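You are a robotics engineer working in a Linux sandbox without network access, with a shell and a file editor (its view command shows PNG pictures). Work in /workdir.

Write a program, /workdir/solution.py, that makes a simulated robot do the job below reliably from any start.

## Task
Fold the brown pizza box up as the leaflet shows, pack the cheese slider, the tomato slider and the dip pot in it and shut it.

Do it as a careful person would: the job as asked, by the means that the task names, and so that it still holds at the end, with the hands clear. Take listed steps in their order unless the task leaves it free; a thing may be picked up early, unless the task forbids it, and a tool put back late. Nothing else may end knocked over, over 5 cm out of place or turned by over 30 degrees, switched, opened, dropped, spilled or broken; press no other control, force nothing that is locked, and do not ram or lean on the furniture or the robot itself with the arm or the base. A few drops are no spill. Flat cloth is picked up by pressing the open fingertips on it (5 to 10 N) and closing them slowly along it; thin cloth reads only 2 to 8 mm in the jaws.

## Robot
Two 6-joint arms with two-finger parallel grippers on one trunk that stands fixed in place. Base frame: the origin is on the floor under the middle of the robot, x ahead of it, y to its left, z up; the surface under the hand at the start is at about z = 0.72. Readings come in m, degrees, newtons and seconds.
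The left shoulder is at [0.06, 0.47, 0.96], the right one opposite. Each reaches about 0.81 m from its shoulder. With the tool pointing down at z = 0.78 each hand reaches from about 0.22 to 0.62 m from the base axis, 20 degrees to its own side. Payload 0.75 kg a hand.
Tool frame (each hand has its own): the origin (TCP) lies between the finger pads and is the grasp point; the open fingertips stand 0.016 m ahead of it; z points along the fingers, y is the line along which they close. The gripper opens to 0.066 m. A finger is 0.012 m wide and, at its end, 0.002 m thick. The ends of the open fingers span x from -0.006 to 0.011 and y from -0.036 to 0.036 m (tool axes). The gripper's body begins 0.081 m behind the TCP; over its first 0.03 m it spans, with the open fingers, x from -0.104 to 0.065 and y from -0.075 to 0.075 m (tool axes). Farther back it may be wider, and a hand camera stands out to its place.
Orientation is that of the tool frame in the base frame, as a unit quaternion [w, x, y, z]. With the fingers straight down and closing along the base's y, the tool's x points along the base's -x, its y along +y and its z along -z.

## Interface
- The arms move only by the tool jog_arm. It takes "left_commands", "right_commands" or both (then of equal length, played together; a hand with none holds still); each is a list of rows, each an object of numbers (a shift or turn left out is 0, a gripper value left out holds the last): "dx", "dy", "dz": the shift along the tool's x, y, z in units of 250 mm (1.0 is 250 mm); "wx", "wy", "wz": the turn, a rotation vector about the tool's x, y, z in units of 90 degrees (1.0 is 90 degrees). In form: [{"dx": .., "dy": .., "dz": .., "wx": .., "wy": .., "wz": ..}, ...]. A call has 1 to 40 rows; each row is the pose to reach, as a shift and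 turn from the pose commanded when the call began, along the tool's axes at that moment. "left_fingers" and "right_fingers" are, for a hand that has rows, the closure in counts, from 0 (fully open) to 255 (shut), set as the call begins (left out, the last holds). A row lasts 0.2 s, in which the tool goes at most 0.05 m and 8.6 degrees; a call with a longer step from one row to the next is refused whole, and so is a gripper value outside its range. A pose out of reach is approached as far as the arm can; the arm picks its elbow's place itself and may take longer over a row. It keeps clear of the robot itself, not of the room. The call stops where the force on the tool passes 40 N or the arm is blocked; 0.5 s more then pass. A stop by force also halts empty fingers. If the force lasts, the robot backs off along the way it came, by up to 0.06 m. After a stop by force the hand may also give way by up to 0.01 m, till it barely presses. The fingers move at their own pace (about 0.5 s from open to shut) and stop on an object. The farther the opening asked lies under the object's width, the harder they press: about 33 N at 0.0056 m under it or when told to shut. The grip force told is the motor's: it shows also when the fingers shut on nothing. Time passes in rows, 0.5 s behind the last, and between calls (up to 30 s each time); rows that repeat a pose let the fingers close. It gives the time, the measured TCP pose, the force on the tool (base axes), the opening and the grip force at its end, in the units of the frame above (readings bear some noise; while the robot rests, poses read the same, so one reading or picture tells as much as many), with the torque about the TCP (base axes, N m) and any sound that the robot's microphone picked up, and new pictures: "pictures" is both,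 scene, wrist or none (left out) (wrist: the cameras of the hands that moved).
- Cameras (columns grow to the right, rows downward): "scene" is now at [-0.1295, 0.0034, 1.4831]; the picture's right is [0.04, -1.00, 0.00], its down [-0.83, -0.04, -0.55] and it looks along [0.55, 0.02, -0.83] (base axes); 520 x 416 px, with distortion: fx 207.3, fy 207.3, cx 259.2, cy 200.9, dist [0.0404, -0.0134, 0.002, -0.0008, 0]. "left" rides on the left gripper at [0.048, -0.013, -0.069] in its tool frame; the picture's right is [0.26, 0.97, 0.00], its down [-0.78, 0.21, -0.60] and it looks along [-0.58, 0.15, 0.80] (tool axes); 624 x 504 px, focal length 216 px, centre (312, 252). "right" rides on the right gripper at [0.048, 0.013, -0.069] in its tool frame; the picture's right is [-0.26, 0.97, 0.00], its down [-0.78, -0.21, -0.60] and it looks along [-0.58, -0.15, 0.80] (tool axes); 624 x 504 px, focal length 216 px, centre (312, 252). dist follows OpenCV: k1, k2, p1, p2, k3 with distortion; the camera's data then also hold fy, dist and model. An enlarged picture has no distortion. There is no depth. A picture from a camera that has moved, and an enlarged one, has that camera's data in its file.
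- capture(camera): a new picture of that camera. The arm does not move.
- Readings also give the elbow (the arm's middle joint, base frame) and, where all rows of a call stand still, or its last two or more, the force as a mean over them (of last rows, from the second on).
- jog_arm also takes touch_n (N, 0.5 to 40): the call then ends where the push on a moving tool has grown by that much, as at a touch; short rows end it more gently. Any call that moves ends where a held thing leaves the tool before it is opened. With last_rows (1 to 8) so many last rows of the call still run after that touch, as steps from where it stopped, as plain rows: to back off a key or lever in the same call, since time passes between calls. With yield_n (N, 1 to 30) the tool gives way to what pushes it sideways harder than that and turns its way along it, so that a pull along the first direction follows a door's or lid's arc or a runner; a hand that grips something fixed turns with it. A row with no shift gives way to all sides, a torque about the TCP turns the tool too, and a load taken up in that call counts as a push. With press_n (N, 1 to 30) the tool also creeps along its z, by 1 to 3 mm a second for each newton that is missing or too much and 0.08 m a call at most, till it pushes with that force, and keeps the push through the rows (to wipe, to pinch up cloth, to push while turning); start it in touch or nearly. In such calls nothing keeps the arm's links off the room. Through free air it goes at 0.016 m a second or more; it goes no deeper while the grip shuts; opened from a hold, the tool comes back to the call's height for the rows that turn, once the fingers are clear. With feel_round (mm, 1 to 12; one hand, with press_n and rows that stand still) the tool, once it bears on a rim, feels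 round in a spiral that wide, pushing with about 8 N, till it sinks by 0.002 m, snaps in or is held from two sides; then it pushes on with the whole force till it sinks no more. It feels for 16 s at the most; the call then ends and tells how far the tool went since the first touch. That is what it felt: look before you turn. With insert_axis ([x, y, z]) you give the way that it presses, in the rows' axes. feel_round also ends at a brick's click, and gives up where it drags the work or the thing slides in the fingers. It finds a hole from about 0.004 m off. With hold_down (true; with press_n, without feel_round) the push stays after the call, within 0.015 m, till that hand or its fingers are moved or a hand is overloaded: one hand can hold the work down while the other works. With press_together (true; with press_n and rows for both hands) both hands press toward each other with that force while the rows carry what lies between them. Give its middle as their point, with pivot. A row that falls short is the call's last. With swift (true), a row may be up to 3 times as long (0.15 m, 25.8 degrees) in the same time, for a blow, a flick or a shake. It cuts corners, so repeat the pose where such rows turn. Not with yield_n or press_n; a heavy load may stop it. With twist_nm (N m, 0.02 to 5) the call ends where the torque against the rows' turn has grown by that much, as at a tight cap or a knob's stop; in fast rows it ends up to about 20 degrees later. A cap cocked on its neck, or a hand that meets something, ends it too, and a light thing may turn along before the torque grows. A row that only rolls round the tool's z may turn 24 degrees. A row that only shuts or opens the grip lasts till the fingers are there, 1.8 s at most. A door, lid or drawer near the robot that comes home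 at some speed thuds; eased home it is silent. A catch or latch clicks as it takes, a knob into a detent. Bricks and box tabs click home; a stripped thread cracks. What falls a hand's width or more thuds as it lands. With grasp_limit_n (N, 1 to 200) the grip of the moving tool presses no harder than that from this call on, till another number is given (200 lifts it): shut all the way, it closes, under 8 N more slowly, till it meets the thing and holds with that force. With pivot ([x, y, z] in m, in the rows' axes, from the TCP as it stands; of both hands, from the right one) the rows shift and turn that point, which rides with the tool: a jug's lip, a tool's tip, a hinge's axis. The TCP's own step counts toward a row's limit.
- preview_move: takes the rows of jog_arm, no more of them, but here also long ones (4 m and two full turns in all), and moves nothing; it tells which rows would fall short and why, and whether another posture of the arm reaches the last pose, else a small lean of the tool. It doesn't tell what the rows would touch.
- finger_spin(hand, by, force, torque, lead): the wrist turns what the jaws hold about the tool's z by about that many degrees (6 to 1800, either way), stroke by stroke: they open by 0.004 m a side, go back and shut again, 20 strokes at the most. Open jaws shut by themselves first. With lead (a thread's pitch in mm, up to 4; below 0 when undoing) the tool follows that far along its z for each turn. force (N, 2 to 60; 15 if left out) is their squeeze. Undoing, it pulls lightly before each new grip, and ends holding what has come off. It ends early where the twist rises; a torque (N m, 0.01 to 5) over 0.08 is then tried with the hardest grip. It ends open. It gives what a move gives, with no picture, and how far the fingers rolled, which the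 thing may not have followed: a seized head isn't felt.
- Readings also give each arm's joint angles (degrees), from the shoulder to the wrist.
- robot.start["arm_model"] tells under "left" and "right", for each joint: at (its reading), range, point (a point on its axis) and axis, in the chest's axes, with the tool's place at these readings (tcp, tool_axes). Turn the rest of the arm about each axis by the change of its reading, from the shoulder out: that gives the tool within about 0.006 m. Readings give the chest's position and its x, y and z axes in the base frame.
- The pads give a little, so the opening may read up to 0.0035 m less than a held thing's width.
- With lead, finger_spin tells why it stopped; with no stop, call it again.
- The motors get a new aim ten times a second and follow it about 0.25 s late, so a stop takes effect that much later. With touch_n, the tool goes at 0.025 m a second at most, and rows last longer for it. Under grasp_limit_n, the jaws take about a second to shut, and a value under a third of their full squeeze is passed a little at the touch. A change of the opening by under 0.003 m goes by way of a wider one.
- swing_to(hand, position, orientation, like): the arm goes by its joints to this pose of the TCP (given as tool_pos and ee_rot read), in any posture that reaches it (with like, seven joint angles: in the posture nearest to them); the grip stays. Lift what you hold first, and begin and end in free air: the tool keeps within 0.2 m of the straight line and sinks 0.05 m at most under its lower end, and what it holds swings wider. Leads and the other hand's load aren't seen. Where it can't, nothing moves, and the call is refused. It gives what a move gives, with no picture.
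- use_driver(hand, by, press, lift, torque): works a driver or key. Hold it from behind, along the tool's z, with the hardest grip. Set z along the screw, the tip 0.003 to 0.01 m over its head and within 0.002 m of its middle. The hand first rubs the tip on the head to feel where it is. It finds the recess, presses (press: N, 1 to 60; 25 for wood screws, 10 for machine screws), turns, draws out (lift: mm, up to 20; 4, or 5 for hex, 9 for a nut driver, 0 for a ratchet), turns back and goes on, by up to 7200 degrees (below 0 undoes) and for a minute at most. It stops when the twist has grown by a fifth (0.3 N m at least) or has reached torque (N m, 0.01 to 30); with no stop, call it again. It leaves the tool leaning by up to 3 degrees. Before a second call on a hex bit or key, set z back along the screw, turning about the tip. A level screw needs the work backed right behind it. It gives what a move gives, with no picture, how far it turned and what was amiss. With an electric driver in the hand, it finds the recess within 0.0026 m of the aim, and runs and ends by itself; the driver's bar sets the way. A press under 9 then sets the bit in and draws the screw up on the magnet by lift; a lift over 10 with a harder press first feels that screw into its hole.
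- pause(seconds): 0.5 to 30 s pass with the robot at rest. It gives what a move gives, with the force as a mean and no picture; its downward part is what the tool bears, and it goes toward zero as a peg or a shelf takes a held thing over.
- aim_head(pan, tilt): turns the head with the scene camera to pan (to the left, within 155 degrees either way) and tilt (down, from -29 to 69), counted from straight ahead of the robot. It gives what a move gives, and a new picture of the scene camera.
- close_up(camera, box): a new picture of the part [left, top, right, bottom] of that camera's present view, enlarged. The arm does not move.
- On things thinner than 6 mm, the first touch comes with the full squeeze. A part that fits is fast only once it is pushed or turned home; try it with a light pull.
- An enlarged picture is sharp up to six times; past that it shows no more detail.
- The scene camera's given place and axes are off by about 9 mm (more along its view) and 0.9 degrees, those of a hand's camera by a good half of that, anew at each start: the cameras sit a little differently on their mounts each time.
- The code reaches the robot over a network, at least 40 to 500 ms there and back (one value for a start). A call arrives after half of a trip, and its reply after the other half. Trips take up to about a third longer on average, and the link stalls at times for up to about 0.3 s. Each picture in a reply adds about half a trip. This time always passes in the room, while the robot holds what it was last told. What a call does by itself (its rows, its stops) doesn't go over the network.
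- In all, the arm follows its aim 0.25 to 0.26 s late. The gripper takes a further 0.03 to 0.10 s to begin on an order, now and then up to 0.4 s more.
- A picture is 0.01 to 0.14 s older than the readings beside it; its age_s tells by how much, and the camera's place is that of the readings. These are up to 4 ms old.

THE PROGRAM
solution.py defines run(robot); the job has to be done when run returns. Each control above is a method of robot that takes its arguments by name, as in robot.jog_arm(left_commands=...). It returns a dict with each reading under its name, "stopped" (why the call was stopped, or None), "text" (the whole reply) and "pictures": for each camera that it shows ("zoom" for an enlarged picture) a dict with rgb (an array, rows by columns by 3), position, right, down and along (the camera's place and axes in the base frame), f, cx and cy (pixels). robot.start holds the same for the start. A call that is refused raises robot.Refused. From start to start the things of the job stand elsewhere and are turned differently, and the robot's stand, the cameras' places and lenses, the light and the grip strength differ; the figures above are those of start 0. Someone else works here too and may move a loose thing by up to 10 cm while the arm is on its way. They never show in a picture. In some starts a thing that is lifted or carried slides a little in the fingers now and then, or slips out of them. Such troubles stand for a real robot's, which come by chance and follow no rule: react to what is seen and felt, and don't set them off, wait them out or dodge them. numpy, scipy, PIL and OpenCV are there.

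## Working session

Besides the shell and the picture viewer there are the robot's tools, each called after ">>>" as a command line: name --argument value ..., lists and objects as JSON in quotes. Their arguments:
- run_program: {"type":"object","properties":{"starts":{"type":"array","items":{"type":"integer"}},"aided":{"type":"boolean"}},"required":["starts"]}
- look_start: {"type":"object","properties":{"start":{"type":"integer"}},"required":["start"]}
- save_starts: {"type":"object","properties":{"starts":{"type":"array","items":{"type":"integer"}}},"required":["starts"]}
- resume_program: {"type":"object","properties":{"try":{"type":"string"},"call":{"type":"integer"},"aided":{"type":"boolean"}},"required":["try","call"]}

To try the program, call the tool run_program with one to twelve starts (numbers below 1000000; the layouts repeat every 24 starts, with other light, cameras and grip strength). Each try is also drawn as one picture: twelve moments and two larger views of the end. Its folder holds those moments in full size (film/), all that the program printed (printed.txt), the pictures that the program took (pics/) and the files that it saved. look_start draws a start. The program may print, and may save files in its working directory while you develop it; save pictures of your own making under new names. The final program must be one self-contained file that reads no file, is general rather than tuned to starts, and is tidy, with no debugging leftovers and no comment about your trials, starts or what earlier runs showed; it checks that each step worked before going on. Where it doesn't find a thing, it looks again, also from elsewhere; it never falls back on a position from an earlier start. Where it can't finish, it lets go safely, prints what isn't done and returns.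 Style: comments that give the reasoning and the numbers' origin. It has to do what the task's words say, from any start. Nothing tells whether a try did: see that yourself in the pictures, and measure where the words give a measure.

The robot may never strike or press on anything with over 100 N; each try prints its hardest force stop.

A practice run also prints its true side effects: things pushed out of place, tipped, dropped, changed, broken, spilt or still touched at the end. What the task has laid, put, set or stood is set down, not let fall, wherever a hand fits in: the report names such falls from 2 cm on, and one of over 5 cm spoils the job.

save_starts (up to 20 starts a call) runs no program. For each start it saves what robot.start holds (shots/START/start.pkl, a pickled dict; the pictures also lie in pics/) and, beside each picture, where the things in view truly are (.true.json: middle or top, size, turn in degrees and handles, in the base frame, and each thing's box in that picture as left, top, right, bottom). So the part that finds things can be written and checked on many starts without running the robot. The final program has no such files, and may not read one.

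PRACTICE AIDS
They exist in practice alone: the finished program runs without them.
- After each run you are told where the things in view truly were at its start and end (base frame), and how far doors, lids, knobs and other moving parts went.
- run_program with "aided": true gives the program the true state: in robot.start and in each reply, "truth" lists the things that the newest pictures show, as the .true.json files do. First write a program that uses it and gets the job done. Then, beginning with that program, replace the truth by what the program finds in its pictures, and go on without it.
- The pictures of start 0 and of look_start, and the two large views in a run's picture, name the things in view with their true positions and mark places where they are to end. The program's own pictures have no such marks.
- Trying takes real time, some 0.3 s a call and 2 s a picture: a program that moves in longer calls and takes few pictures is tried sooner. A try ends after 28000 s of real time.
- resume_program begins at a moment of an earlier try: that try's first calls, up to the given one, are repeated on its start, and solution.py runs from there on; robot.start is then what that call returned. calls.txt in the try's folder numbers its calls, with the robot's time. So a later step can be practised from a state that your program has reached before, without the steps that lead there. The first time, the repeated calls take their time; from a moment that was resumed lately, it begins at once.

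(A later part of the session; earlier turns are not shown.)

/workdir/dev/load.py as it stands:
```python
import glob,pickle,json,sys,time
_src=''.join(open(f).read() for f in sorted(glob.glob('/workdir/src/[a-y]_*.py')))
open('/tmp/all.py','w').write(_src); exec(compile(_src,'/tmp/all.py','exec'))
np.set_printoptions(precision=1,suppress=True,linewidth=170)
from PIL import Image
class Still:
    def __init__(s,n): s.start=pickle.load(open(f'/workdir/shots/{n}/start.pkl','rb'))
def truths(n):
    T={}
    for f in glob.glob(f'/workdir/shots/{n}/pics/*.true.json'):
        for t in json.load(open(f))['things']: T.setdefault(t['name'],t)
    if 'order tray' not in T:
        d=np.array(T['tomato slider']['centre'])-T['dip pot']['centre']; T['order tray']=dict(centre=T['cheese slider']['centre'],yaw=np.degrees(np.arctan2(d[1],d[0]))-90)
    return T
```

View /workdir/runs/052_start54/film.png

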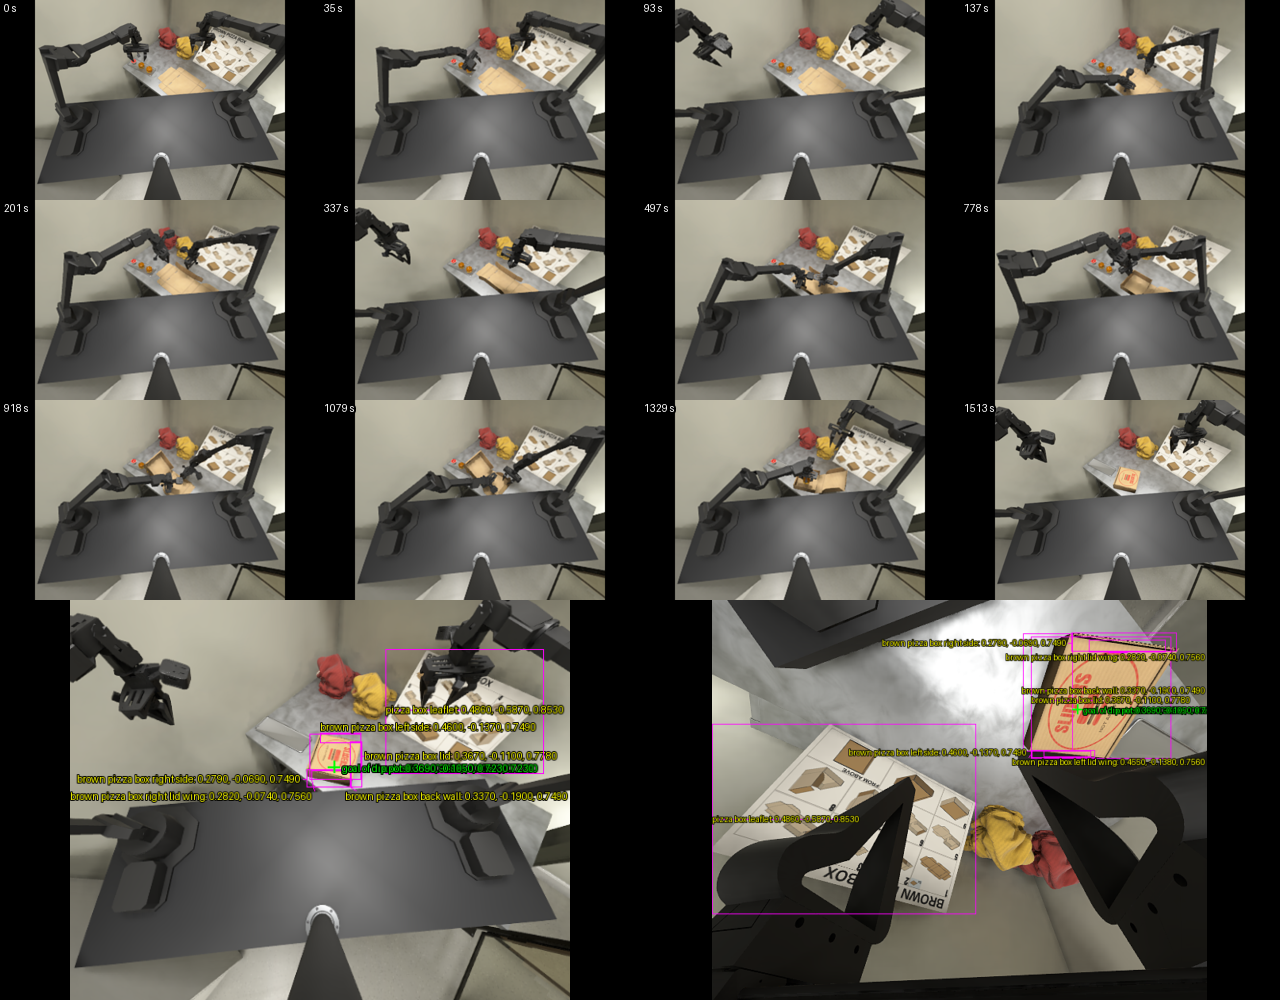

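```bash
cd /workdir; cat runs/052_start49/log.txt | cut -c1-200 | grep -v '^[0-9]* | *$' | sed -n '/STATE down/,$p' | grep -v "'back wall', 'lid'" | head -50; grep -h "has been moved" runs/052_*/log.txt | head -20; ls runs/052_start54
```

```text
832 STATE down t=1674
833    survey ['[-2 -3]', '[-2 -2]', '[-2 -12]'] [] [np.float64(0.59), np.float64(0.81), np.float64(0.63)] red [0.25, 0.0, 0.0] tray ('[-5 -2]', 1)
833 hold 30 right
839   pinch r tip [3 96 33] err [1 -2 -0] ff [0 0 0] F [-4 1 1] gap 2.2 grip 14.0
847    L [0.83] [378 -112 69] b FE-=90 | err [0.7 0.2 0. ] FE++4
848    survey ['[-2 -2]', '[-2 -2]', '[-5 -13]'] [] [np.float64(0.59), np.float64(0.9), np.float64(0.8)] red [0.23000000417232513, 0.0, 0.009999999776482582] tray ('[-4 -2]', 0)
848 worth 153
848 carry cheese slider left 11 14 lean 34.999999999999986 slot [-42.   0.  30.]
852    spot cheese slider [-3 1] [np.float64(0.97), np.float64(0.78), np.float64(0.69)]
854   grasp l tip [253 -75 18] err [1 -2 2] ff [0 0 0] F [0 5 2] gap 65.9 grip 0.0
855   shut l tip [253 -76 18] err [2 -3 2] ff [0 0 0] F [-0 6 2] gap 53.6 grip 4.2
859   placed l tip [-44 -9 18] err [2 -6 4] ff [0 0 0] F [4 5 4] gap 53.6 grip 4.4
866    L [0.87] [378 -112 69] b  | err [ 0.4 -0.5 -0.1] 
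866 STATE cheese t=1736
867    survey ['[-0 -1]', '[-2 -2]', '[-5 -13]'] ['[-38 -6]'] [np.float64(0.58), np.float64(0.94), np.float64(0.9)] red [0.23000000417232513, 0.0, 0.009999999776482582] tray ('[-4 -2]', 0)
867 worth 158
867 carry tomato slider right 10 12 lean 24.5 slot [ 38. -25.  30.]
871    spot tomato slider [-3 1] [np.float64(0.97), np.float64(0.97), np.float64(0.97)]
873   grasp r tip [191 -48 18] err [0 -1 0] ff [0 0 0] F [-8 3 4] gap 65.9 grip 0.0
874   shut r tip [192 -47 17] err [2 -0 -0] ff [0 0 0] F [-2 -0 1] gap 49.8 grip 5.4
878   placed r tip [47 -21 17] err [0 1 1] ff [0 0 0] F [-3 2 2] gap 49.8 grip 6.1
885    L [0.85] [378 -112 69] b  | err [ 0.3 -0.7 -0. ] 
885 STATE tomato t=1768
886    survey ['[-0 -1]', '[-1 -1]', '[-2 -12]'] ['[-38 -6]', '[37 -26]'] [np.float64(0.58), np.float64(0.97), np.float64(0.94)] red [0.23999999463558197, 0.0, 0.009999999776482582] tray ('[-4 -2]', 0
886 worth 169
886 carry dip pot left 27 18 lean 17.5 slot [-2. 50. 30.]
890    spot dip pot [-5 1] [np.float64(0.82), np.float64(0.92), np.float64(0.92)]
892   grasp l tip [344 -95 16] err [1 -1 1] ff [0 0 0] F [1 7 2] gap 65.7 grip 0.0
893   shut l tip [343 -99 17] err [1 -5 2] ff [0 0 0] F [-1 -2 0] gap 50.0 grip 4.5
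897   placed l tip [-1 44 17] err [1 -5 4] ff [0 0 0] F [4 5 3] gap 49.7 grip 3.2
904    L [0.83] [378 -112 69] b  | err [ 0.2 -0.2 -0.1] F+3
904 STATE dip t=1800
905    survey ['[-0 -1]', '[-1 -1]', '[-3 -10]'] ['[-38 -7]', '[37 -27]', '[-10 47]'] [np.float64(0.61), np.float64(0.97), np.float64(0.96)] red [0.2800000011920929, 0.0, 0.009999999776482582] tray ('
905 team 74 apart 31: r 28 at [-248 0] z [-17 -2] | l 16 at [90 80] z [-5 -69]
931    L BAD [0.87] [379 -112 69] b BW=88 F=82 FE+=85 FE-=85 FW=39 L=90 S-=89 | err [0.1 0.4 0. ] F+21 FE++3 FE-+5
933 END t=1883 cpu 297
474 miss fold the flap the box has been moved
656 miss slide the box the box has been moved
779 miss fold the wing+ the box has been moved
892 miss click the tabs home the box has been moved
807 miss click the tabs home the box has been moved
1008 miss click the tabs home the box has been moved
557 miss fold the flap the box has been moved
576 miss fold the flap the box has been moved
calls.txt
film
film.png
log.txt
pics
printed.txt
rec.pkl
shots.pkl
solution.py
state_cal.pkl
state_cheese.pkl
state_dip.pkl
state_down.pkl
state_ears.pkl
state_flap.pkl
state_front.pkl
state_sides.pkl
state_strip.pkl
state_tomato.pkl
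state_up.pkl
state_wing+.pkl
state_wing-.pkl
```

```bash
cd /workdir; for s in 17 1; do grep -h "TRIALS\|team" runs/053_start$s/log.txt | tail -2; grep -h " TR \| TM " runs/053_start$s/log.txt | cut -d' ' -f4- | sort -k4,4n -k5,5n; done; cat src/c_arm.py
```

```text
70 team 86 apart 38: r 29 at [32 -140] z [-26 26] | l 28 at [52 58] z [-19 -46]
74 TRIALS side- right 1.0 32.0
3.0 15.0 18.0 6.0 1.5 5.5 1 1 14 -0.4 -2.5 1.2 39 G 4.2 4.3 0.1 0.0 0.1
3.0 8.0 12.0 6.0 1.5 3.5 2 1 14 1.5 -1.6 1.2 39 G 3.0 3.6 0.5 0.6 0.1
3.0 8.0 18.0 6.0 1.5 5.5 1 1 14 -0.4 -1.4 1.2 39 G 4.2 4.4 0.1 0.0 0.0
6.0 15.0 18.0 6.0 1.5 3.5 1 1 14 -1.0 -0.9 1.0 42 G 4.2 4.2 0.9 0.1 0.1
6.0 15.0 18.0 6.0 1.5 5.5 2 1 14 -0.9 -1.8 1.3 41 G 3.4 4.2 0.2 0.1 0.1
9.0 8.0 12.0 6.0 1.5 5.5 2 1 7 0.2 -2.6 1.3 42 G 4.2 3.6 0.0 0.2 0.0
3.0 15.0 12.0 6.0 5.0 3.5 2 1 7 4.1 -1.3 1.3 39 G 2.1 4.8 0.0 0.1 0.0
3.0 8.0 18.0 6.0 5.0 3.5 2 1 14 4.3 -1.0 0.9 40 G 3.0 4.0 4.2 5.6 4.9
3.0 8.0 18.0 6.0 5.0 5.5 1 1 7 4.3 -2.1 1.1 38 G 2.0 3.9 0.0 0.2 0.1
6.0 15.0 18.0 6.0 5.0 3.5 1 0 7 5.1 -1.1 1.0 41 G 4.4 0.2
6.0 15.0 18.0 6.0 5.0 5.5 2 0 14 4.0 -1.1 1.1 41 G 3.6 0.0
6.0 8.0 18.0 6.0 5.0 5.5 1 1 7 2.1 -1.5 1.1 41 G 4.2 4.6 0.1 0.1 0.0
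9.0 15.0 12.0 6.0 5.0 3.5 1 0 7 3.0 -0.8 1.1 44 G 4.0 0.1
9.0 15.0 12.0 6.0 5.0 5.5 2 0 7 3.6 -0.5 1.1 43 G 3.6 4.0
9.0 8.0 12.0 6.0 5.0 5.5 2 0 7 0.8 0.4 1.2 43 G 4.2 0.1
9.0 8.0 18.0 6.0 5.0 3.5 2 0 7 3.0 -0.5 1.5 43 G 4.7 0.0
3.0 15.0 18.0 9.5 1.5 5.5 1 0 7 -0.4 -2.1 1.4 40 G 7.1 0.1
3.0 8.0 12.0 9.5 1.5 5.5 2 0 14 -0.6 -2.7 1.4 39 G 7.0 0.1
3.0 8.0 18.0 9.5 1.5 3.5 2 1 14 0.3 -1.5 1.1 40 G 6.8 7.0 0.3 0.3 0.0
3.0 8.0 18.0 9.5 1.5 3.5 2 1 7 -0.3 -1.2 1.5 39 G 7.5 6.8 6.0 7.7 6.7
6.0 15.0 18.0 9.5 1.5 5.5 2 1 7 -3.4 -2.4 1.1 41 G 7.0 7.2 3.6 0.0 0.0
9.0 15.0 12.0 9.5 1.5 5.5 2 1 7 -3.1 -1.7 1.6 43 G 6.5 6.9 0.0 0.1 0.0
9.0 15.0 18.0 9.5 1.5 3.5 1 1 14 0.2 -2.1 1.4 43 G 6.4 6.3 6.1 7.5 7.9
9.0 15.0 18.0 9.5 1.5 3.5 1 1 7 2.3 -1.5 1.5 43 G 6.5 8.1 6.8 7.2 0.1
9.0 8.0 12.0 9.5 1.5 3.5 2 0 7 0.6 -3.6 1.4 42 G 5.9 0.1
9.0 8.0 12.0 9.5 1.5 3.5 2 1 7 -2.2 -3.1 1.5 42 G 6.6 6.5 6.0 7.3 0.1
9.0 8.0 12.0 9.5 1.5 5.5 1 0 14 -1.2 -2.0 1.5 43 G 6.6 7.1
3.0 15.0 12.0 9.5 5.0 3.5 2 0 7 5.0 -1.4 1.3 40 G 6.1 0.1
3.0 15.0 12.0 9.5 5.0 5.5 2 1 14 4.1 -2.3 1.0 38 G 6.4 6.4 4.8 6.4 6.8
3.0 15.0 18.0 9.5 5.0 5.5 2 1 14 6.1 -3.1 1.0 39 G 5.7 7.2 5.2 6.5 0.0
6.0 15.0 12.0 9.5 5.0 3.5 1 0 7 5.1 -1.0 1.1 42 G 6.6 7.0
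6.0 15.0 12.0 9.5 5.0 5.5 2 0 14 5.6 -2.5 1.1 40 G 6.2 7.0
6.0 8.0 12.0 9.5 5.0 5.5 1 1 7 6.3 -2.1 1.1 40 G 6.3 6.3 6.8 7.6 6.1
6.0 8.0 18.0 9.5 5.0 3.5 2 0 14 5.0 -2.3 1.1 41 G 6.2 7.8
9.0 15.0 18.0 9.5 5.0 3.5 2 0 14 4.1 0.0 1.3 43 G 6.7 7.9
9.0 8.0 18.0 9.5 5.0 3.5 1 1 7 7.8 -1.0 1.3 43 G 5.9 7.3 6.2 8.1 8.0
100 team 77 apart 30: r 19 at [64 -140] z [-24 19] | l 28 at [84 58] z [-34 -30]
104 TRIALS side- right 1.0 64.0
3.0 15.0 12.0 6.0 1.5 5.5 1 0 14 -1.2 -8.4 0.5 45 G 3.2 0.0
6.0 15.0 12.0 6.0 1.5 3.5 2 0 7 -0.3 -10.2 0.9 46 G 3.0 3.6
6.0 8.0 18.0 6.0 1.5 3.5 1 0 14 -0.7 -11.0 0.7 46 G 3.2 3.3
6.0 8.0 18.0 6.0 1.5 5.5 2 0 7 -1.9 -10.5 0.7 46 G 2.3 3.1
9.0 15.0 18.0 6.0 1.5 3.5 1 0 14 0.2 -10.2 1.0 49 G 3.8 3.6
9.0 15.0 18.0 6.0 1.5 5.5 1 1 14 -1.7 -9.8 0.9 49 G 3.6 3.3 2.9 3.9 3.5
9.0 8.0 12.0 6.0 1.5 5.5 2 1 7 -0.4 -10.5 0.8 48 G 2.7 2.9 2.6 3.6 3.4
9.0 8.0 18.0 6.0 1.5 3.5 1 0 7 0.0 -9.2 0.9 48 G 3.3 2.9
3.0 15.0 12.0 6.0 5.0 3.5 1 0 14 7.0 -9.3 0.6 45 G 2.4 3.1
3.0 15.0 18.0 6.0 5.0 3.5 1 0 7 4.1 -9.6 0.5 44 G 2.7 3.9
3.0 8.0 12.0 6.0 5.0 5.5 1 0 7 1.2 -10.7 0.5 44 G 3.1 2.9
6.0 15.0 18.0 6.0 5.0 3.5 1 0 7 2.0 -11.1 0.8 45 G 3.1 2.5
6.0 8.0 12.0 6.0 5.0 5.5 2 0 7 6.1 -6.6 0.7 45 G 2.7 0.2
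9.0 15.0 12.0 6.0 5.0 5.5 1 1 7 3.0 -4.7 0.6 49 G 4.2 4.2 3.2 3.5 3.3
9.0 8.0 12.0 6.0 5.0 5.5 2 0 7 1.5 -9.8 0.8 48 G 3.1 3.5
9.0 8.0 18.0 6.0 5.0 3.5 2 0 7 1.8 -10.4 0.9 48 G 3.1 3.7
9.0 8.0 18.0 6.0 5.0 5.5 2 1 14 5.6 -9.6 0.9 49 G 3.6 3.8 3.1 3.5 3.4
3.0 15.0 12.0 9.5 1.5 5.5 2 0 7 -1.3 -6.6 0.5 43 G 5.7 0.1
3.0 8.0 12.0 9.5 1.5 5.5 2 0 7 -1.1 -12.0 0.5 43 G 5.1 5.7
3.0 8.0 18.0 9.5 1.5 3.5 2 0 7 -1.4 -6.3 0.6 45 G 6.0 6.4
3.0 8.0 18.0 9.5 1.5 5.5 1 1 14 -2.1 -5.9 0.6 45 G 6.5 6.3 6.0 7.7 6.9
9.0 15.0 12.0 9.5 1.5 5.5 1 1 7 -0.3 -9.6 1.0 48 G 4.8 5.5 5.3 6.4 0.1
9.0 8.0 18.0 9.5 1.5 5.5 2 1 14 -1.7 -10.4 1.0 49 G 6.4 5.2 5.0 6.1 6.0
9.0 8.0 18.0 9.5 1.5 5.5 2 1 7 2.7 -9.8 0.7 49 G 4.9 6.0 5.3 5.7 5.3
3.0 15.0 12.0 9.5 5.0 3.5 2 1 14 2.5 -11.6 0.4 44 G 5.1 6.1 2.6 3.9 6.5
3.0 8.0 12.0 9.5 5.0 5.5 2 0 7 3.4 -11.2 0.4 44 G 5.4 5.7
3.0 8.0 18.0 9.5 5.0 3.5 2 0 14 3.2 -5.1 0.4 45 G 6.7 6.0
6.0 15.0 12.0 9.5 5.0 3.5 2 0 14 7.0 -10.4 0.4 47 G 5.4 5.2
6.0 15.0 18.0 9.5 5.0 5.5 1 1 7 4.6 -9.8 0.5 47 G 5.2 5.7 2.7 4.4 4.2
6.0 8.0 12.0 9.5 5.0 3.5 1 1 7 3.7 -11.1 0.7 45 G 4.7 5.5 5.2 6.0 5.3
9.0 15.0 12.0 9.5 5.0 3.5 1 0 7 3.5 -4.3 0.9 49 G 5.9 0.1
9.0 15.0 12.0 9.5 5.0 5.5 1 0 7 4.1 -10.8 1.2 47 G 5.1 0.1
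9.0 15.0 12.0 9.5 5.0 5.5 2 0 14 2.3 -11.3 1.0 49 G 4.6 4.9
9.0 8.0 12.0 9.5 5.0 5.5 1 0 14 3.7 -10.8 0.8 48 G 5.7 5.2
9.0 8.0 12.0 9.5 5.0 5.5 2 0 7 4.8 -8.4 0.6 49 G 5.4 5.9
9.0 8.0 18.0 9.5 5.0 3.5 2 1 7 4.2 -11.4 0.8 48 G 4.7 5.4 4.7 5.8 5.9
# ---------------------------------------------------------------- the arms
# Link lengths and joint ranges are those of robot.start['arm_model'].

UPPER_ARM = np.array([59.55, 0.0, 300.0])
FOREARM, HAND = 300.0, 199.7
TOOL_IN_WRIST = np.array([[0.0, 0, 1], [0, 1, 0], [-1, 0, 0]])
JOINT_AXES = (2, 1, 1, 0, 1, 0)
# The elbow is kept off full stretch and the wrist off straight, where small moves need big joint turns.
JOINT_RANGE = np.radians([[-170, 170], [-100, 68], [14, 172], [-170, 170], [12, 120], [-170, 170]])
TIP = np.array([3.3, 0.0, 15.5])     # between the fingers' ends, in the tool frame
FULL_GAP = 66.0

# The joints are springs (N m a radian) with friction: a fixed part (N m) and a share of the load.
# Fitted to how far the readings trail the commands, free and pressing.
STIFFNESS = np.array([65.0, 270, 230, 45, 60, 15])
DRY_FRICTION = np.array([0.32, 0.1, 0.3, 0.08, 0.08, 0.07])
LOAD_FRICTION = 0.36

# The hand as balls (x, y, z, radius) in the tool frame: rail, both cameras, motor and wrist.
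HAND_BALLS = np.array(
    [(x, y, -86, 16) for x in (-21, 9) for y in (-60, -36, -12, 12, 36, 60)]
    + [(53, 13, -83, 15), (53, -13, -83, 15), (34, 0, -92, 16), (-58, 0, -106, 22), (-88, 0, -117, 31),
       (0, 22, -120, 30), (0, -22, -120, 30), (0, 0, -160, 35), (0, 0, -200, 36)], float)
# One finger likewise, y counted from its end's inner face; the first ball is the part that does the touching.
FINGER_BALLS = np.array([(2.7, 3, 8, 5), (1.7, 6.5, -5, 8), (0.6, 10, -19, 11), (-0.5, 14, -34, 14),
                         (12, 17.5, -44, 12), (-14, 17.5, -44, 12), (-1.6, 17, -62, 16)], float)
FINGER_COUNT = 2 * len(FINGER_BALLS)
RADII = np.r_[np.repeat(FINGER_BALLS[:, 3], 2), HAND_BALLS[:, 3], [32] * 6, [40] * 4]

# The plate that carries both shoulders overhangs the table, lower than the box's walls stand; measured in pictures.
PLATE = Slab(rectangle(-250, 170, -600, 600), 73, t=np.array([0, 0, 760.0]))
TABLE_TOP = Slab(rectangle(-2000, 2000, -2000, 2000), 500, t=np.array([0, 0, TABLE - 500]))

Way = namedtuple('Way', 'tip R force step', defaults=(NO_FORCE, 10.0))


def chain(shoulder, q):
    """For any array of postures: joint axes, points on them, the tip and the tool's axes."""
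    R = np.broadcast_to(np.eye(3), q.shape[:-1] + (3, 3))
    p = np.broadcast_to(shoulder, q.shape[:-1] + (3,))
    axes, points = [], []
    links = {1: UPPER_ARM, 2: np.array([FOREARM, 0, 0]), 5: np.array([HAND, 0, 0])}
    for j, axis in enumerate(JOINT_AXES):
        axes.append(R[..., axis])
        points.append(p)
        R = R @ rot(axis, q[..., j] - (np.pi / 2 if j == 2 else 0))
        if j in links:
            p = p + R @ links[j]
    R = R @ TOOL_IN_WRIST
    return np.stack(axes, -2), np.stack(points, -2), p + R @ TIP, R


def finger_counts(gap):
    """Closure counts for an opening; the linkage is slightly curved."""
    return int(round(np.interp(gap, [0, 24, 45, FULL_GAP], [255, 160, 80, 0])))


class Arm:
    """One arm. Postures are true joint angles: the readings plus the offsets found by calibration."""

    def __init__(self, name):
        side = 1 if name == 'left' else -1
        self.name = name
        self.shoulder = np.array([60.0, 470.0 * side, 960.0])
        self.signs = np.array([-1, 1, 1, -1, 1, -1]) if side > 0 else np.ones(6)
        self.offsets = np.zeros(6)
        self.q = self.read = self.sent = self.mount = None     # aim, reading, last command, camera place
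        self.sliding = np.zeros(6)                             # which way each joint's friction was last taken up
        self.force = NO_FORCE
        self.gap, self.holding = FULL_GAP, False

    def pose(self, q=None):
        return chain(self.shoulder, self.q if q is None else q)[2:]

    def measured(self):
        return self.read + self.offsets

    def solve(self, tip, R):
        """The elbow-up, wrist-down posture for any array of poses; nan where out of reach."""
        wrist_R = R @ TOOL_IN_WRIST.T
        w = tip - R @ TIP - wrist_R[..., 0] * HAND - self.shoulder
        r, d = np.hypot(w[..., 0], w[..., 1]), norm(w)
        upper, crank = norm(UPPER_ARM), np.arctan2(UPPER_ARM[0], UPPER_ARM[2])
        c = (upper ** 2 + d ** 2 - FOREARM ** 2) / (2 * upper * d)
        raised = np.pi / 2 - np.arctan2(w[..., 2], r) - np.arccos(np.where(abs(c) < 1, c, np.nan))
        q0, q1 = np.arctan2(w[..., 1], w[..., 0]), raised - crank
        q2 = np.arctan2(r - upper * np.sin(raised), w[..., 2] - upper * np.cos(raised)) % (2 * np.pi) - q1
        M = np.swapaxes(rot(2, q0) @ rot(1, q1 + q2 - np.pi / 2), -1, -2) @ wrist_R
        return np.stack([q0, q1, q2, np.arctan2(M[..., 1, 0], -M[..., 2, 0]),
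                         np.arccos(np.clip(M[..., 0, 0], -1, 1)), np.arctan2(M[..., 0, 1], M[..., 0, 2])], -1)

    def balls(self, q=None, gap=None):
        """Centres of the balls that cover fingers, hand, forearm and upper arm."""
        _, points, tip, R = chain(self.shoulder, self.q if q is None else q)
        fingers = np.repeat(FINGER_BALLS[:, :3], 2, axis=0)
        fingers[:, 1] += (self.gap if gap is None else gap) / 2
        fingers[1::2, 1] *= -1
        hand = (np.r_[fingers, HAND_BALLS[:, :3]] - TIP) @ np.swapaxes(R, -1, -2) + tip[..., None, :]
        shoulder, elbow, wrist = (points[..., j, None, :] for j in (1, 2, 4))
        return np.concatenate([hand, wrist + (elbow - wrist) * np.linspace(1 / 6, 1, 6)[:, None],
                               elbow + (shoulder - elbow) * np.linspace(0.15, 0.6, 4)[:, None]], -2)

    def command_for(self, q, force):
        """The TCP pose to command so that the soft joints come to rest at q, pushing with that force."""
        axes, points, tip, R = chain(self.shoulder, q)
        elbow, wrist = points[2], points[4]
        masses = ((1, 0.8, points[1] + (elbow - points[1]) * 0.7), (2, 0.8, elbow + (wrist - elbow) * 0.55),
                  (4, 0.4, wrist + (tip - wrist) * 0.23), (5, 0.6, tip + R @ [-18, 0, -115]))
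        weight = sum(np.cross(axes, (at - points) / 1000) @ UP * 9.81 * kg * (np.arange(6) <= last)
                     for last, kg, at in masses)
        push = np.cross(axes, (tip - points) / 1000) @ force
        friction = DRY_FRICTION + LOAD_FRICTION * abs(weight + push)
        # What the robot's own weight compensation leaves over grows with the shoulder's load.
        load = -weight[1]
        sag = np.radians([0, -0.15 * (load - 6), 0.08 * (load - 7), 0.3, -0.1 * (load - 7), -0.2])
        tip, R = self.pose(q - self.offsets + sag + (push + friction * self.sliding) / STIFFNESS)
        return tip - R @ TIP, R


def joint_room(q):
    """Degrees left to the nearest end of a joint's range."""
    room = np.degrees(np.minimum(q - JOINT_RANGE[:, 0], JOINT_RANGE[:, 1] - q).min(-1))
    return np.nan_to_num(room, nan=-99)


def clearance(balls, solids, skip=0):
    """Least distance from the balls, but for the first 'skip', to any of the solids."""
    least = np.full(balls.shape[:-2], 999.0)
    for solid in solids:
        least = np.minimum(least, (solid.distance(balls[..., skip:, :]) - RADII[skip:]).min(-1))
    return least


def arm_to_arm(a, b):
    squares = (a ** 2).sum(-1)[..., :, None] + (b ** 2).sum(-1)[..., None, :] - 2 * a @ np.swapaxes(b, -1, -2)
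    return (np.sqrt(np.maximum(squares, 0)) - RADII[:, None] - RADII).min((-1, -2))
```

```bash
cd /workdir; cat /tmp/rr.py /tmp/st.py /tmp/fl.py; cat dev/feas.py
```

```text
exec(open('/workdir/dev/load.py').read())
def rr(run,a,b,place,ground='base',BW=0,hand=None):
    rec=pickle.load(open(f'/workdir/runs/{run}/rec.pkl','rb')); B=Box(place,ground,{'back wall':BW}); A=B.axes()
    I=lambda v:'['+' '.join('%.0f'%x for x in v)+']'
    for n,name,q,m,sl,ff,F,sent,off in rec:
        if a<=n<=b and hand in(None,name):
            arm=Arm(name); p,R=arm.pose(q); pm,Rm=arm.pose(m); c,Rc=sent; ct=arm.pose(arm.solve(c+Rc@TIP,Rc)+off)[0]
            loc=lambda p:A@(p-B.at(0,0,0))
            print(n,name[0],'aim',I(loc(p)),'err',np.round(A@(pm-p),1),'cmd',I(A@(ct-p)),'dR',I(np.degrees(A@turn_vector(Rm@R.T))),'ff',I(A@ff),'F',I(A@F),'q',I(np.degrees(m)))
if __name__=='__main__':
    rr('052_start69',396,408,[502,-21,45],'lid',33,'right'); rr('052_start60',374,381,[500,-22,46],'lid',33)
exec(open('/workdir/dev/load.py').read())
rows=[]
for d in sorted(glob.glob('/workdir/runs/052_*')):
    rec=pickle.load(open(d+'/rec.pkl','rb')); L=open(d+'/log.txt').read().split('\n'); prev=''
    for i,l in enumerate(L):
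        m=re.match(r'(\d+) +lift (\w) tip \[(\S+) (\S+) (\S+)\].*grip (\S+)',l)
        if m and 'lift' not in L[i-1]:
            n=int(m[1]); mine=[r for r in rec if r[1][0]==m[2] and r[0]<=n]; e,f=mine[-2],mine[-1]
            u,v=float(m[3]),float(m[4]); name='flap' if u<-300 else 'wing'+'+-'[v<0] if u<-150 else 'strip' if abs(v)<100 else 'side'+'+-'[v<0]
            arm=Arm(e[1]); p,R=arm.pose(e[2]); pm,Rm=arm.pose(e[3]); o=-unit(e[5]*[1,1,0]); al=np.cross(UP,o); R2=arm.pose(f[2])[1]
            lean=lambda R:np.degrees(np.arctan2(-R[:,2]@o,-R[2,2])); side=lambda R:np.degrees(np.arctan2(-R[:,2]@al,-R[2,2]))
            rows.append((name+m[2],float(m[6])>1.2,np.degrees(min(e[2][4],f[2][4])),np.degrees(abs(f[2]-e[2]).max()),e[6]@o,e[6][2],(pm-p)@o,(pm-p)[2],(pm-p)@al,lean(R),lean(Rm),side(Rm)*np.sign(side(R)),lean(R2),abs(side(R2))))
print('q4 dq Fout Fz eout ez eal lean1 lean1m side1m lean2 side2')
for k in sorted({r[0] for r in rows}):
    for ok in(1,0):
        X=np.array([r[2:] for r in rows if r[0]==k and r[1]==ok])
        if len(X): print('%-7s'%k,'ok ' if ok else 'BAD',len(X),X.mean(0),'sd',X.std(0)[2:7])
pickle.dump(rows,open('/tmp/rows.pkl','wb'))
X=np.array([r[1:] for r in rows if not r[0].startswith('flap')],float)
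print(np.round([np.corrcoef(X[:,0],X[:,j])[0,1] for j in range(1,X.shape[1])],2).tolist())
exec(open('/workdir/dev/feas.py').read())
mk(0); ang={'front wall':90,'wall top':85,'inner wall':95,'back wall':30,'side+':89,'side-':89,'front ear+':90,'front ear-':90,'back ear+':90,'back ear-':90,'wing-':90}
B=Box((0,0,0),'lid',ang); P=np.array([(x,y,h) for x in range(300,600,15) for y in range(-100,260,15) for h in range(20,121,5)],float)
T=rot(2,np.radians(P[:,2])); there=lambda p:p@np.swapaxes(T,1,2)+(P*[1,1,0])[:,None]
c=B.crease('flap'); R_,L_=Arm('right'),Arm('left'); best=np.full(len(P),-99.); bdq=best*0
for along in(-60,0,60):
  for s in(1,-1):
    for flip in(0,180):
      R=tilted(c.out,np.array([7.,15]),np.array([-3.,17])*s,flip+np.array([12.,0])*s); tip=np.array([c.point(0,47,along)-c.out*20+UP*5]*2)
      q=R_.solve(there(tip),T[:,None]@R); ok=(joint_room(q).min(1)>5)&(np.nan_to_num(clearance(R_.balls(q,40),[PLATE])).min(1)>15)
      v=np.where(ok,np.degrees(q[...,4]).min(1),-99); dq=np.degrees(abs(q[:,0]-q[:,1]).max(1)); bdq=np.where(v>best,dq,bdq); best=np.maximum(best,v)
reach=norm((there(B.at(-200,40)[None])[:,0]-L_.shoulder)[:,:2])
pts=np.concatenate([rim_points(B)[::8],rim_points(B.folded({'flap':60}))[::8]]+[s.world(np.c_[s.corners,0*s.offsets]) for s in B.solids()]+[B.slabs['base'].world(np.array([(u,v,0) for u in range(-90,60,15) for v in range(-90,91,20)]))])
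keep=(best>22)&(reach<690); P,T,best,bdq,reach=P[keep],T[keep],best[keep],bdq[keep],reach[keep]; W=there(pts); plate=PLATE.distance(W).min(1)
for n in range(24):
    th=known_things(truths(n)); m=np.minimum(plate,np.min([s.distance(W,True).min(1) for k,s in th.items()],0)); o=[]
    for least in(26,30,34):
        i=np.flatnonzero((m>8)&(best>least))
        if len(i): i=i[np.argmin(norm((P[i]-(495,-10,45))*[1,1,3])+reach[i]*.3)]; o.append('%s q%.0f dq%.0f r%.0f'%(P[i].astype(int).tolist(),best[i],bdq[i],reach[i]))
        else: o.append('-')
    print(n,' | '.join(o))
exec(open('/workdir/dev/load.py').read())
TOP=[v for k,v in list(globals().items()) if isinstance(v,type) and issubclass(v,Mover)][-1]
def AB(a,b,h=45): return np.array([(a+b)/2**.5,(a-b)/2**.5,h])
class F(TOP):
    def note(s,w,*a): s.noted=a
def mk(n=0):
    f=F(Still(n)); T=truths(n); src=open('/workdir/dev/harness.py').read(); exec(src[src.index('def known_things'):src.index('class Dev')],globals()); f.things=known_things(T); return f
def why(f,arm,tips,R,gap,boxes,touched=()):
    q=arm.solve(np.array(tips),np.array(R)); o=[]
    for k,(qq,b) in enumerate(zip(q,boxes)):
        if not np.isfinite(qq).all(): o.append('unreach'); continue
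        B=arm.balls(qq,gap); d={n:s.distance(B)-RADII for n,s in dict(f.things,plate=PLATE).items()}
        for n,s in b.slabs.items(): x=s.distance(B)-RADII; x[:FINGER_COUNT]+=999 if n in touched else 10; x[:2]=999; d[n]=x
        n=min(d,key=lambda n:d[n].min()); o.append(f"q{np.degrees(qq[[1,3,4,5]]).round().astype(int).tolist()} {n}#{d[n].argmin()}:{d[n].min():.0f}")
    return ' | '.join(o)
```

```bash
cd /workdir; export OMP_NUM_THREADS=1; python3 /tmp/rr.py; python3 /tmp/st.py; grep -h -A1 "team.*r .*at \[-3[3-6]" runs/052_*/log.txt | grep -v '^--' | cut -c1-150 | head -60
```

```text
400 r aim [-358 -39 14] err [-0.4 -2.7  0.5] cmd [-3 2 -3] dR [-1 0 -0] ff [0 0 0] F [-1 -0 1] q [39 18 140 -10 19 106]
401 r aim [-358 -39 14] err [-1.4  0.1 -0.5] cmd [-3 2 -3] dR [-0 0 0] ff [0 0 0] F [-1 -0 2] q [39 18 140 -9 19 105]
402 r aim [-350 -39 2] err [2.4 0.9 1. ] cmd [17 3 2] dR [-0 -0 1] ff [9 -0 -5] F [-12 0 9] q [40 21 138 -9 17 105]
403 r aim [-342 -35 29] err [ 0.6  0.  -2. ] cmd [16 -3 7] dR [-0 -0 0] ff [9 -0 -3] F [-9 -0 -3] q [22 19 140 58 28 11]
404 r aim [-360 -35 29] err [ 2.6  1.1 -0.3] cmd [1 -1 1] dR [1 -0 0] ff [0 0 0] F [2 -1 -3] q [20 18 143 60 28 6]
405 r aim [-356 -30 19] err [ 0.4  1.6 -0.5] cmd [2 1 -2] dR [0 -0 0] ff [0 0 0] F [-3 1 2] q [21 20 143 65 26 2]
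406 r aim [-356 -30 19] err [ 1.6 -0.7 -0.2] cmd [2 1 1] dR [-0 -0 0] ff [0 0 0] F [2 -2 -4] q [21 20 143 64 26 3]
407 r aim [-348 -31 7] err [-5.9 -0.4  1.1] cmd [8 -1 -1] dR [0 1 -0] ff [6 -0 -6] F [-25 -2 30] q [21 23 142 66 25 1]
408 r aim [-349 -32 9] err [0. 0. 0.] cmd [0 0 -0] dR [0 0 0] ff [0 0 0] F [3 0 0] q [22 23 141 66 25 2]
374 l aim [-201 -6 25] err [-6.4  2.   0.8] cmd [-4 -1 2] dR [-0 -1 -1] ff [0 0 0] F [4 7 2] q [-66 63 56 6 14 0]
375 l aim [-201 -6 25] err [ 7.1 -4.   1.6] cmd [3 -1 -2] dR [-0 0 0] ff [0 0 0] F [0 3 2] q [-64 63 57 2 13 4]
377 l aim [-201 -6 7] err [ 8.3 -3.5 -0.5] cmd [16 30 -60] dR [0 0 1] ff [0 0 -24] F [1 3 23] q [-64 66 55 3 13 3]
378 r aim [-358 -34 14] err [ 2.1 -3.   0.3] cmd [-3 2 -3] dR [-0 -0 -0] ff [0 0 0] F [1 -1 2] q [39 18 140 -10 19 104]
379 r aim [-358 -34 14] err [ 1.  -0.8 -0.8] cmd [-0 2 1] dR [-0 -0 -0] ff [0 0 0] F [2 -1 -2] q [39 18 140 -9 18 104]
380 r aim [-350 -34 2] err [ 1.4 -0.5 -0.2] cmd [18 3 2] dR [-0 -0 0] ff [9 -0 -5] F [-11 -1 5] q [39 21 138 -9 17 104]
380 l aim [-201 -6 7] err [-8.1  2.2 -0.6] cmd [-5 36 -58] dR [0 -0 -1] ff [-5 0 -24] F [3 3 22] q [-66 66 54 5 13 2]
381 r aim [-342 -30 30] err [ 9.  -2.9  2.9] cmd [16 -3 7] dR [-0 -1 -0] ff [9 -0 -3] F [-1 -1 -3] q [23 17 142 63 23 6]
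381 l aim [-201 -6 7] err [-8.5  2.4 -0.5] cmd [-4 36 -58] dR [0 -0 -1] ff [-5 0 -24] F [0 1 20] q [-66 66 54 5 14 2]
q4 dq Fout Fz eout ez eal lean1 lean1m side1m lean2 side2
flapr   ok  7 [17.3 93.7 15.9 12.2  1.2  0.4  0.   3.5  3.3  3.2 14.  18.2] sd [4.7 6.2 4.2 0.6 0.5]
flapr   BAD 57 [17.8 95.3 17.3 14.8  2.6  0.5 -0.1  3.3  2.8  3.1 13.9 18.1] sd [ 7.3 10.4  5.   0.6  1.2]
side+l  ok  14 [42.4 34.5 15.   7.1 -1.5  0.8 -2.4 10.7 10.6  2.8 17.8 17.2] sd [4.6 1.9 1.  0.7 1.2]
side+l  BAD 3 [37.4 35.  17.4  7.3 -0.9  0.6 -1.2 11.6 11.5  2.8 18.8 17.6] sd [0.9 1.1 0.9 0.5 1.6]
side-r  ok  12 [34.7 28.7 14.1  6.2 -1.7  0.3  0.6  7.3  7.5  2.9 15.  15. ] sd [1.  2.  0.7 0.5 1.5]
stripl  ok  6 [37.7 28.9 15.1  7.1 -1.1  0.1 -0.2  7.2  7.   2.9 15.7 15.7] sd [1.6 1.9 1.6 0.8 1. ]
stripl  BAD 1 [36.6 28.8 14.   2.7 -1.6  0.7 -1.4  9.5  9.6  2.6 15.9 16.3] sd [0. 0. 0. 0. 0.]
stripr  BAD 7 [37.8 28.5 14.4  4.8 -1.8 -0.1  0.4  7.4  7.4  2.9 15.4 14.6] sd [0.4 1.6 1.  0.5 1.3]
wing+l  ok  6 [39.8 35.5 23.9 11.7  2.8  0.3 -0.3  6.4  5.4  2.9 14.7 16.3] sd [5.3 2.9 2.2 0.5 1.5]
wing+l  BAD 1 [40.4 31.3 24.8 10.9  2.7  0.9 -3.4  3.3  2.4  2.9 14.  14.6] sd [0. 0. 0. 0. 0.]
wing-r  ok  10 [34.8 30.6 15.7  5.2  1.7  0.3 -0.7  6.1  6.   3.  15.4 14.9] sd [1.  1.3 0.8 0.6 0.9]
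wing-r  BAD 4 [35.  28.1 13.   6.2 -3.7  0.6  1.   6.3  6.5  2.9 14.9 14.6] sd [4.4 3.9 7.6 2.  3.3]
[0.08, 0.16, 0.08, 0.19, 0.23, 0.06, -0.15, 0.02, 0.0, 0.05, 0.02, 0.14]
400 team 60 apart 38: r 11 at [-356 -32] z [22 27] | l 20 at [-220 -12] z [-23 -61]
408   lift r tip [-329 -39 34] err [11 -3 4] ff [9 -0 -3] F [-1 -1 -3] gap 40.0 grip 0.1
414 team 56 apart 32: r 12 at [-356 -32] z [24 25] | l 15 at [-200 -12] z [-2 -69]
422   lift r tip [-331 -38 33] err [10 -1 3] ff [9 -0 -3] F [-1 -0 -3] gap 40.0 grip 0.1
428 team 55 apart 42: r 10 at [-355 -32] z [20 28] | l 15 at [-220 -12] z [-8 -62]
437   lift r tip [-328 -39 33] err [12 -3 4] ff [9 0 -3] F [-1 -1 -4] gap 40.0 grip 0.1
443 team 48 apart 30: r 8 at [-356 -32] z [21 45] | l 10 at [-180 -12] z [5 -60]
451   lift r tip [-330 -40 30] err [10 -4 1] ff [9 -0 -3] F [-1 0 -3] gap 40.0 grip 0.0
457 team 57 apart 49: r 14 at [-356 -32] z [25 24] | l 13 at [-220 -12] z [-41 -51]
465   lift r tip [-329 -40 32] err [11 -3 2] ff [9 -0 -3] F [-1 -1 -2] gap 40.0 grip 0.2
471 team 66 apart 35: r 19 at [-356 -32] z [23 25] | l 17 at [-220 -12] z [-4 -67]
474    check [-60. -20.   0.]
485 team 66 apart 43: r 18 at [-356 -32] z [27 26] | l 19 at [-220 -12] z [-29 -58]
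493   lift r tip [-333 -41 34] err [7 -4 3] ff [9 0 -3] F [-1 0 -2] gap 40.0 grip 0.1
499 team 65 apart 46: r 19 at [-356 -32] z [24 27] | l 16 at [-220 -12] z [-23 -62]
502    check [-10.   0.   0.]
477 team 58 apart 35: r 7 at [-356 0] z [22 24] | l 22 at [-220 20] z [-7 -65]
485   lift r tip [-328 -7 33] err [12 -2 4] ff [9 0 -3] F [-2 -0 -2] gap 40.2 grip 0.1
511 team 61 apart 37: r 23 at [-356 -32] z [23 25] | l 8 at [-220 -12] z [-18 -70]
519   lift r tip [-330 -40 33] err [10 -3 4] ff [9 0 -3] F [-1 0 -3] gap 40.2 grip 0.1
545 team 60 apart 39: r 9 at [-355 0] z [20 26] | l 21 at [-200 20] z [-0 -59]
553   lift r tip [-329 -6 32] err [11 -1 3] ff [9 -0 -3] F [-1 -1 -4] gap 40.2 grip 0.1
579 team 55 apart 36: r 3 at [-356 -0] z [24 25] | l 22 at [-200 20] z [-3 -55]
587   lift r tip [-330 -9 33] err [11 -4 4] ff [9 -0 -3] F [-2 -0 -2] gap 40.2 grip 0.0
613 team 55 apart 62: r 23 at [-356 -32] z [27 24] | l 2 at [-180 -12] z [6 -71]
621   lift r tip [-331 -38 34] err [9 -1 3] ff [9 0 -3] F [-1 -1 -1] gap 40.2 grip 0.0
647 team 55 apart 39: r 23 at [-356 -32] z [25 28] | l 2 at [-220 -12] z [-11 -75]
655   lift r tip [-330 -40 34] err [10 -4 4] ff [9 0 -3] F [-0 0 -3] gap 40.2 grip 0.1
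681 team 61 apart 45: r 23 at [-356 -32] z [24 30] | l 8 at [-220 -12] z [-12 -69]
689   lift r tip [-341 -37 27] err [-0 -1 -2] ff [9 -0 -3] F [-11 -1 -3] gap 41.7 grip 4.4
420 team 42 apart 33: r 12 at [-356 -32] z [27 26] | l 0 at [-220 -12] z [-15 -73]
428   lift r tip [-331 -38 33] err [10 -1 3] ff [9 -0 -3] F [0 -0 -4] gap 40.2 grip 0.0
434 team 53 apart 53: r 15 at [-356 -32] z [23 29] | l 8 at [-220 -12] z [-24 -64]
439 | left hand out of reach, approached as far as the arm can: row 7 (row 7: joint 2 at its end (1 is at the shoulder); short by 0.007 m and 1.0 degr
449 team 55 apart 45: r 15 at [-356 -32] z [25 27] | l 10 at [-220 -12] z [-8 -71]
453 | left hand out of reach, approached as far as the arm can: row 7 (row 7: joint 2 at its end (1 is at the shoulder); short by 0.008 m and 1.0 degr
463 team 53 apart 48: r 13 at [-356 -32] z [23 34] | l 10 at [-220 -12] z [-14 -68]
471   lift r tip [-327 -39 33] err [13 -3 4] ff [9 -0 -3] F [-0 0 -3] gap 40.5 grip 0.2
477 team 51 apart 75: r 13 at [-356 -32] z [24 32] | l 8 at [-180 -12] z [2 -67]
485   lift r tip [-330 -40 34] err [10 -3 5] ff [9 0 -3] F [-1 -1 -4] gap 40.5 grip 0.0
491 team 52 apart 45: r 11 at [-356 -32] z [22 30] | l 11 at [-220 -12] z [-9 -67]
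495 | left hand out of reach, approached as far as the arm can: row 7 (row 7: joint 2 at its end (1 is at the shoulder); short by 0.009 m and 1.0 degr
504 team 55 apart 59: r 12 at [-356 -32] z [26 25] | l 13 at [-165 -12] z [5 -61]
512   lift r tip [-330 -39 33] err [10 -2 3] ff [9 0 -3] F [-0 0 -2] gap 39.9 grip 0.1
518 team 50 apart 50: r 13 at [-356 -32] z [25 28] | l 7 at [-220 -12] z [-16 -62]
522 | left hand out of reach, approached as far as the arm can: row 7 (row 7: joint 2 at its end (1 is at the shoulder); short by 0.006 m and 1.0 degr
532 team 58 apart 44: r 12 at [-356 -32] z [23 27] | l 16 at [-220 -12] z [-13 -67]
540   lift r tip [-330 -40 32] err [11 -3 3] ff [9 -0 -3] F [-1 0 -2] gap 39.9 grip 0.1
515 team 53 apart 53: r 9 at [-356 -32] z [25 30] | l 15 at [-180 -12] z [7 -68]
523   lift r tip [-329 -39 34] err [11 -3 4] ff [9 -0 -3] F [-1 -0 -3] gap 39.9 grip 0.1
529 team 54 apart 40: r 7 at [-355 -32] z [19 29] | l 17 at [-220 -12] z [-19 -57]
537   lift r tip [-328 -39 31] err [13 -3 2] ff [9 0 -3] F [-1 0 -3] gap 39.9 grip 0.0
543 team 55 apart 40: r 7 at [-355 -32] z [19 27] | l 17 at [-220 -12] z [-21 -66]
551   lift r tip [-330 -40 31] err [11 -3 2] ff [9 0 -3] F [-1 -1 -3] gap 39.9 grip 0.1
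557 team 57 apart 35: r 7 at [-356 -32] z [21 37] | l 20 at [-200 -12] z [1 -67]
565   lift r tip [-328 -40 31] err [12 -4 2] ff [9 0 -3] F [-1 -0 -3] gap 39.9 grip 0.1
571 team 56 apart 30: r 8 at [-356 -32] z [22 28] | l 19 at [-200 -12] z [-4 -61]
579   lift r tip [-330 -40 33] err [10 -3 4] ff [9 0 -3] F [-1 -0 -2] gap 39.9 grip 0.1
585 team 57 apart 32: r 6 at [-356 -32] z [24 36] | l 20 at [-200 -12] z [-0 -58]
593   lift r tip [-329 -40 31] err [11 -4 2] ff [9 0 -3] F [-1 0 -2] gap 39.9 grip 0.1
```

```bash
cd /workdir; ls runs | tr '\n' ' ' | cut -c1-1500; echo; for r in $(ls runs | cut -c1-3 | sort -u | head -30); do d=$(ls -d runs/${r}_* | head -1); f=$d/log.txt; [ -f $f ] || f=$d/printed.txt; echo "$d $(wc -l < $f) $(grep -n 'def test\|def run' $d/solution.py | head -2 | tr '\n' ' ')"; done; cat dev/e4.py dev/e5.py | cut -c1-220
```

```text
003_start8 004_start8 005_start8 006_start8 007_start16 008_start15 008_start5 009_start5 010_start5 011_start5 012_start29 012_start5 012_start53 012_start77 013_start30 013_start5 014_start5 015_start5 016_start5 017_start5 018_start5 019_start5 020_start5 021_start1 021_start20 022_start1 023_start1 024_start1 025_start1 026_start1 027_start1 028_start1 029_start1 030_start1 031_start1 032_start1 033_start1 034_start1 035_start1 036_start1 037_start1 037_start11 037_start20 038_start20 039_start20 040_start20 041_start20 042_start20 043_start20 044_start20 045_start20 046_start20 047_start20 048_start20 049_start20 051_start0 051_start10 051_start13 051_start17 051_start18 051_start19 051_start22 051_start23 051_start3 051_start7 051_start8 051_start9 052_start48 052_start49 052_start50 052_start51 052_start52 052_start54 052_start55 052_start56 052_start60 052_start62 052_start65 052_start69 053_start1 053_start13 053_start15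 053_start16 053_start17 054_start48 

runs/003_start8 26 3:def run(robot): 
runs/004_start8 6 56:def run(robot): 
runs/005_start8 3 56:def run(robot): 
runs/006_start8 2 56:def run(robot): 
runs/007_start16 0 56:def run(robot): 
runs/008_start15 0 96:def run(robot): 
runs/009_start5 4 96:def run(robot): 
runs/010_start5 1 217:def run(robot): 
runs/011_start5 43 227:def run(robot): 
runs/012_start29 0 227:def run(robot): 
runs/013_start30 15 227:def run(robot): 
runs/014_start5 44 242:def run(robot): 
runs/015_start5 31 248:def run(robot): 
runs/016_start5 13 248:def run(robot): 
runs/017_start5 12 248:def run(robot): 
runs/018_start5 26 248:def run(robot): 
runs/019_start5 27 248:def run(robot): 
runs/020_start5 30 248:def run(robot): 
runs/021_start1 22 1179:def run(robot): 1185:def test(d): 
runs/022_start1 86 1181:def run(robot): 1187:def test(d): 
runs/023_start1 0 1181:def run(robot): 1187:def test(d): 
runs/024_start1 62 1183:def run(robot): 1189:def test(d): 
runs/025_start1 43 1183:def run(robot): 1189:def test(d): 
runs/026_start1 64 1183:def run(robot): 1189:def test(d): 
runs/027_start1 90 1199:def run(robot): 1205:def test(d): 
runs/028_start1 57 1199:def run(robot): 1205:def test(d): 
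runs/029_start1 59 1241:def run(robot): 1247:def test(d): 
runs/030_start1 91 1316:def run(robot): 1322:def test(d): 
runs/031_start1 58 1310:def run(robot): 1316:def test(d): 
runs/032_start1 4 1310:def run(robot): 1316:def test(d): 
def run(robot):
    b=Bot(robot)
    T=b.truth(); b.box=np.array([*T['box']['centre'][:2],np.radians(T['box']['yaw']-90)])
    calibrate(b)
    B,c=boxT(b.box); W=lambda *p:c+B@np.array(p)/1000
    b.fly('right',W(40,-20,100),B@DOWN,fingers=255)
    b.save('cal')
    # press test on the base
    b.go('right',W(40,-20,20),hold=3); b.show('right')
    for z in (12,8,5,3,1,-1,-3,-5,-7,-10,-13,-7,0,6,12):
        b.go('right',W(40,-20,z),hold=3); b.show('right',f'z={z}')
    b.go('right',W(40,-20,-5),speed=0.002,touch_n=3); b.show('right','touch')
    b.go('right',b.goal['right'][0],hold=3); b.show('right','same')
    b.go('right',b.goal['right'][0]+[0,0,0.02],hold=3); b.show('right','up')
    for d in ((3,0,0),(3,0,0),(3,0,0),(-3,0,0),(-3,0,0),(-3,0,0),(0,3,0),(0,3,0),(0,3,0),(0,-3,0),(0,-3,0),(0,-3,0)):
        b.go('right',b.goal['right'][0]+B@d/1000,hold=2); b.show('right',str(d))
    b.go('right',W(40,-20,8),hold=2)
    b.go('right',W(40,-20,-3),hold=2); b.show('right','press')
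    b.go('right',W(40,20,-3),hold=2,speed=0.005,pictures='both'); b.show('right','drag'); b.truth()
    b.go('right',W(40,20,-3),B@rot('z',0.15)@DOWN,hold=2,speed=0.005); b.show('right','twist'); b.truth()
def run(robot):
    b=Bot(robot); b.box=np.zeros(3); rng=np.random.default_rng(0); log=[]
    def jrows(h,qs): return [(p+R@TIP,R) for p,R in (fk(h,q) for q in qs)]
    for k,(r,z,tilt,side) in enumerate([(0.35,0.88,0,0),(0.5,0.85,0,0.3),(0.62,0.85,0.6,0),(0.7,0.86,1.0,-0.3)]):
        tg={}
        for h,az in(('left',-0.5),('right',0.95)):
            o=np.array([np.cos(az),np.sin(az),0]); tg[h]=b.arc(h,SH[h]*[1,1,0]+o*r+UP*z,frame(-UP+o*tilt+np.cross(UP,o)*side,np.cross(UP,o)),hold=1)
        b.play(**tg)
        q0={h:b.qc[h].copy() for h in HANDS}; cur=np.zeros(6)
        for i in range(12):
            if i<8: nxt=np.where(cur>0,-1,1)*np.where(rng.random(6)<0.7,1,-1)*np.radians(1.6); nxt=np.where(nxt*cur>0,cur+np.sign(cur)*np.radians(0.5),nxt)
            else: nxt=cur+rng.choice([-1,1],6)*np.radians(rng.uniform(0.3,2,6))
            n=[3,4,3,8][i%4]
            b.play(**{h:jrows(h,[q0[h]+cur+(nxt-cur)*(j+1)/n for j in range(n)]) for h in HANDS})
            log.append((k,n,nxt-cur,{h:(b.qc[h].copy(),b.q(h)) for h in HANDS})); cur=nxt
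        b.r=robot.pause(seconds=2); log.append((k,0,cur*0,{h:(b.qc[h].copy(),b.q(h)) for h in HANDS}))
    pickle.dump(log,open('log.pkl','wb'))
```

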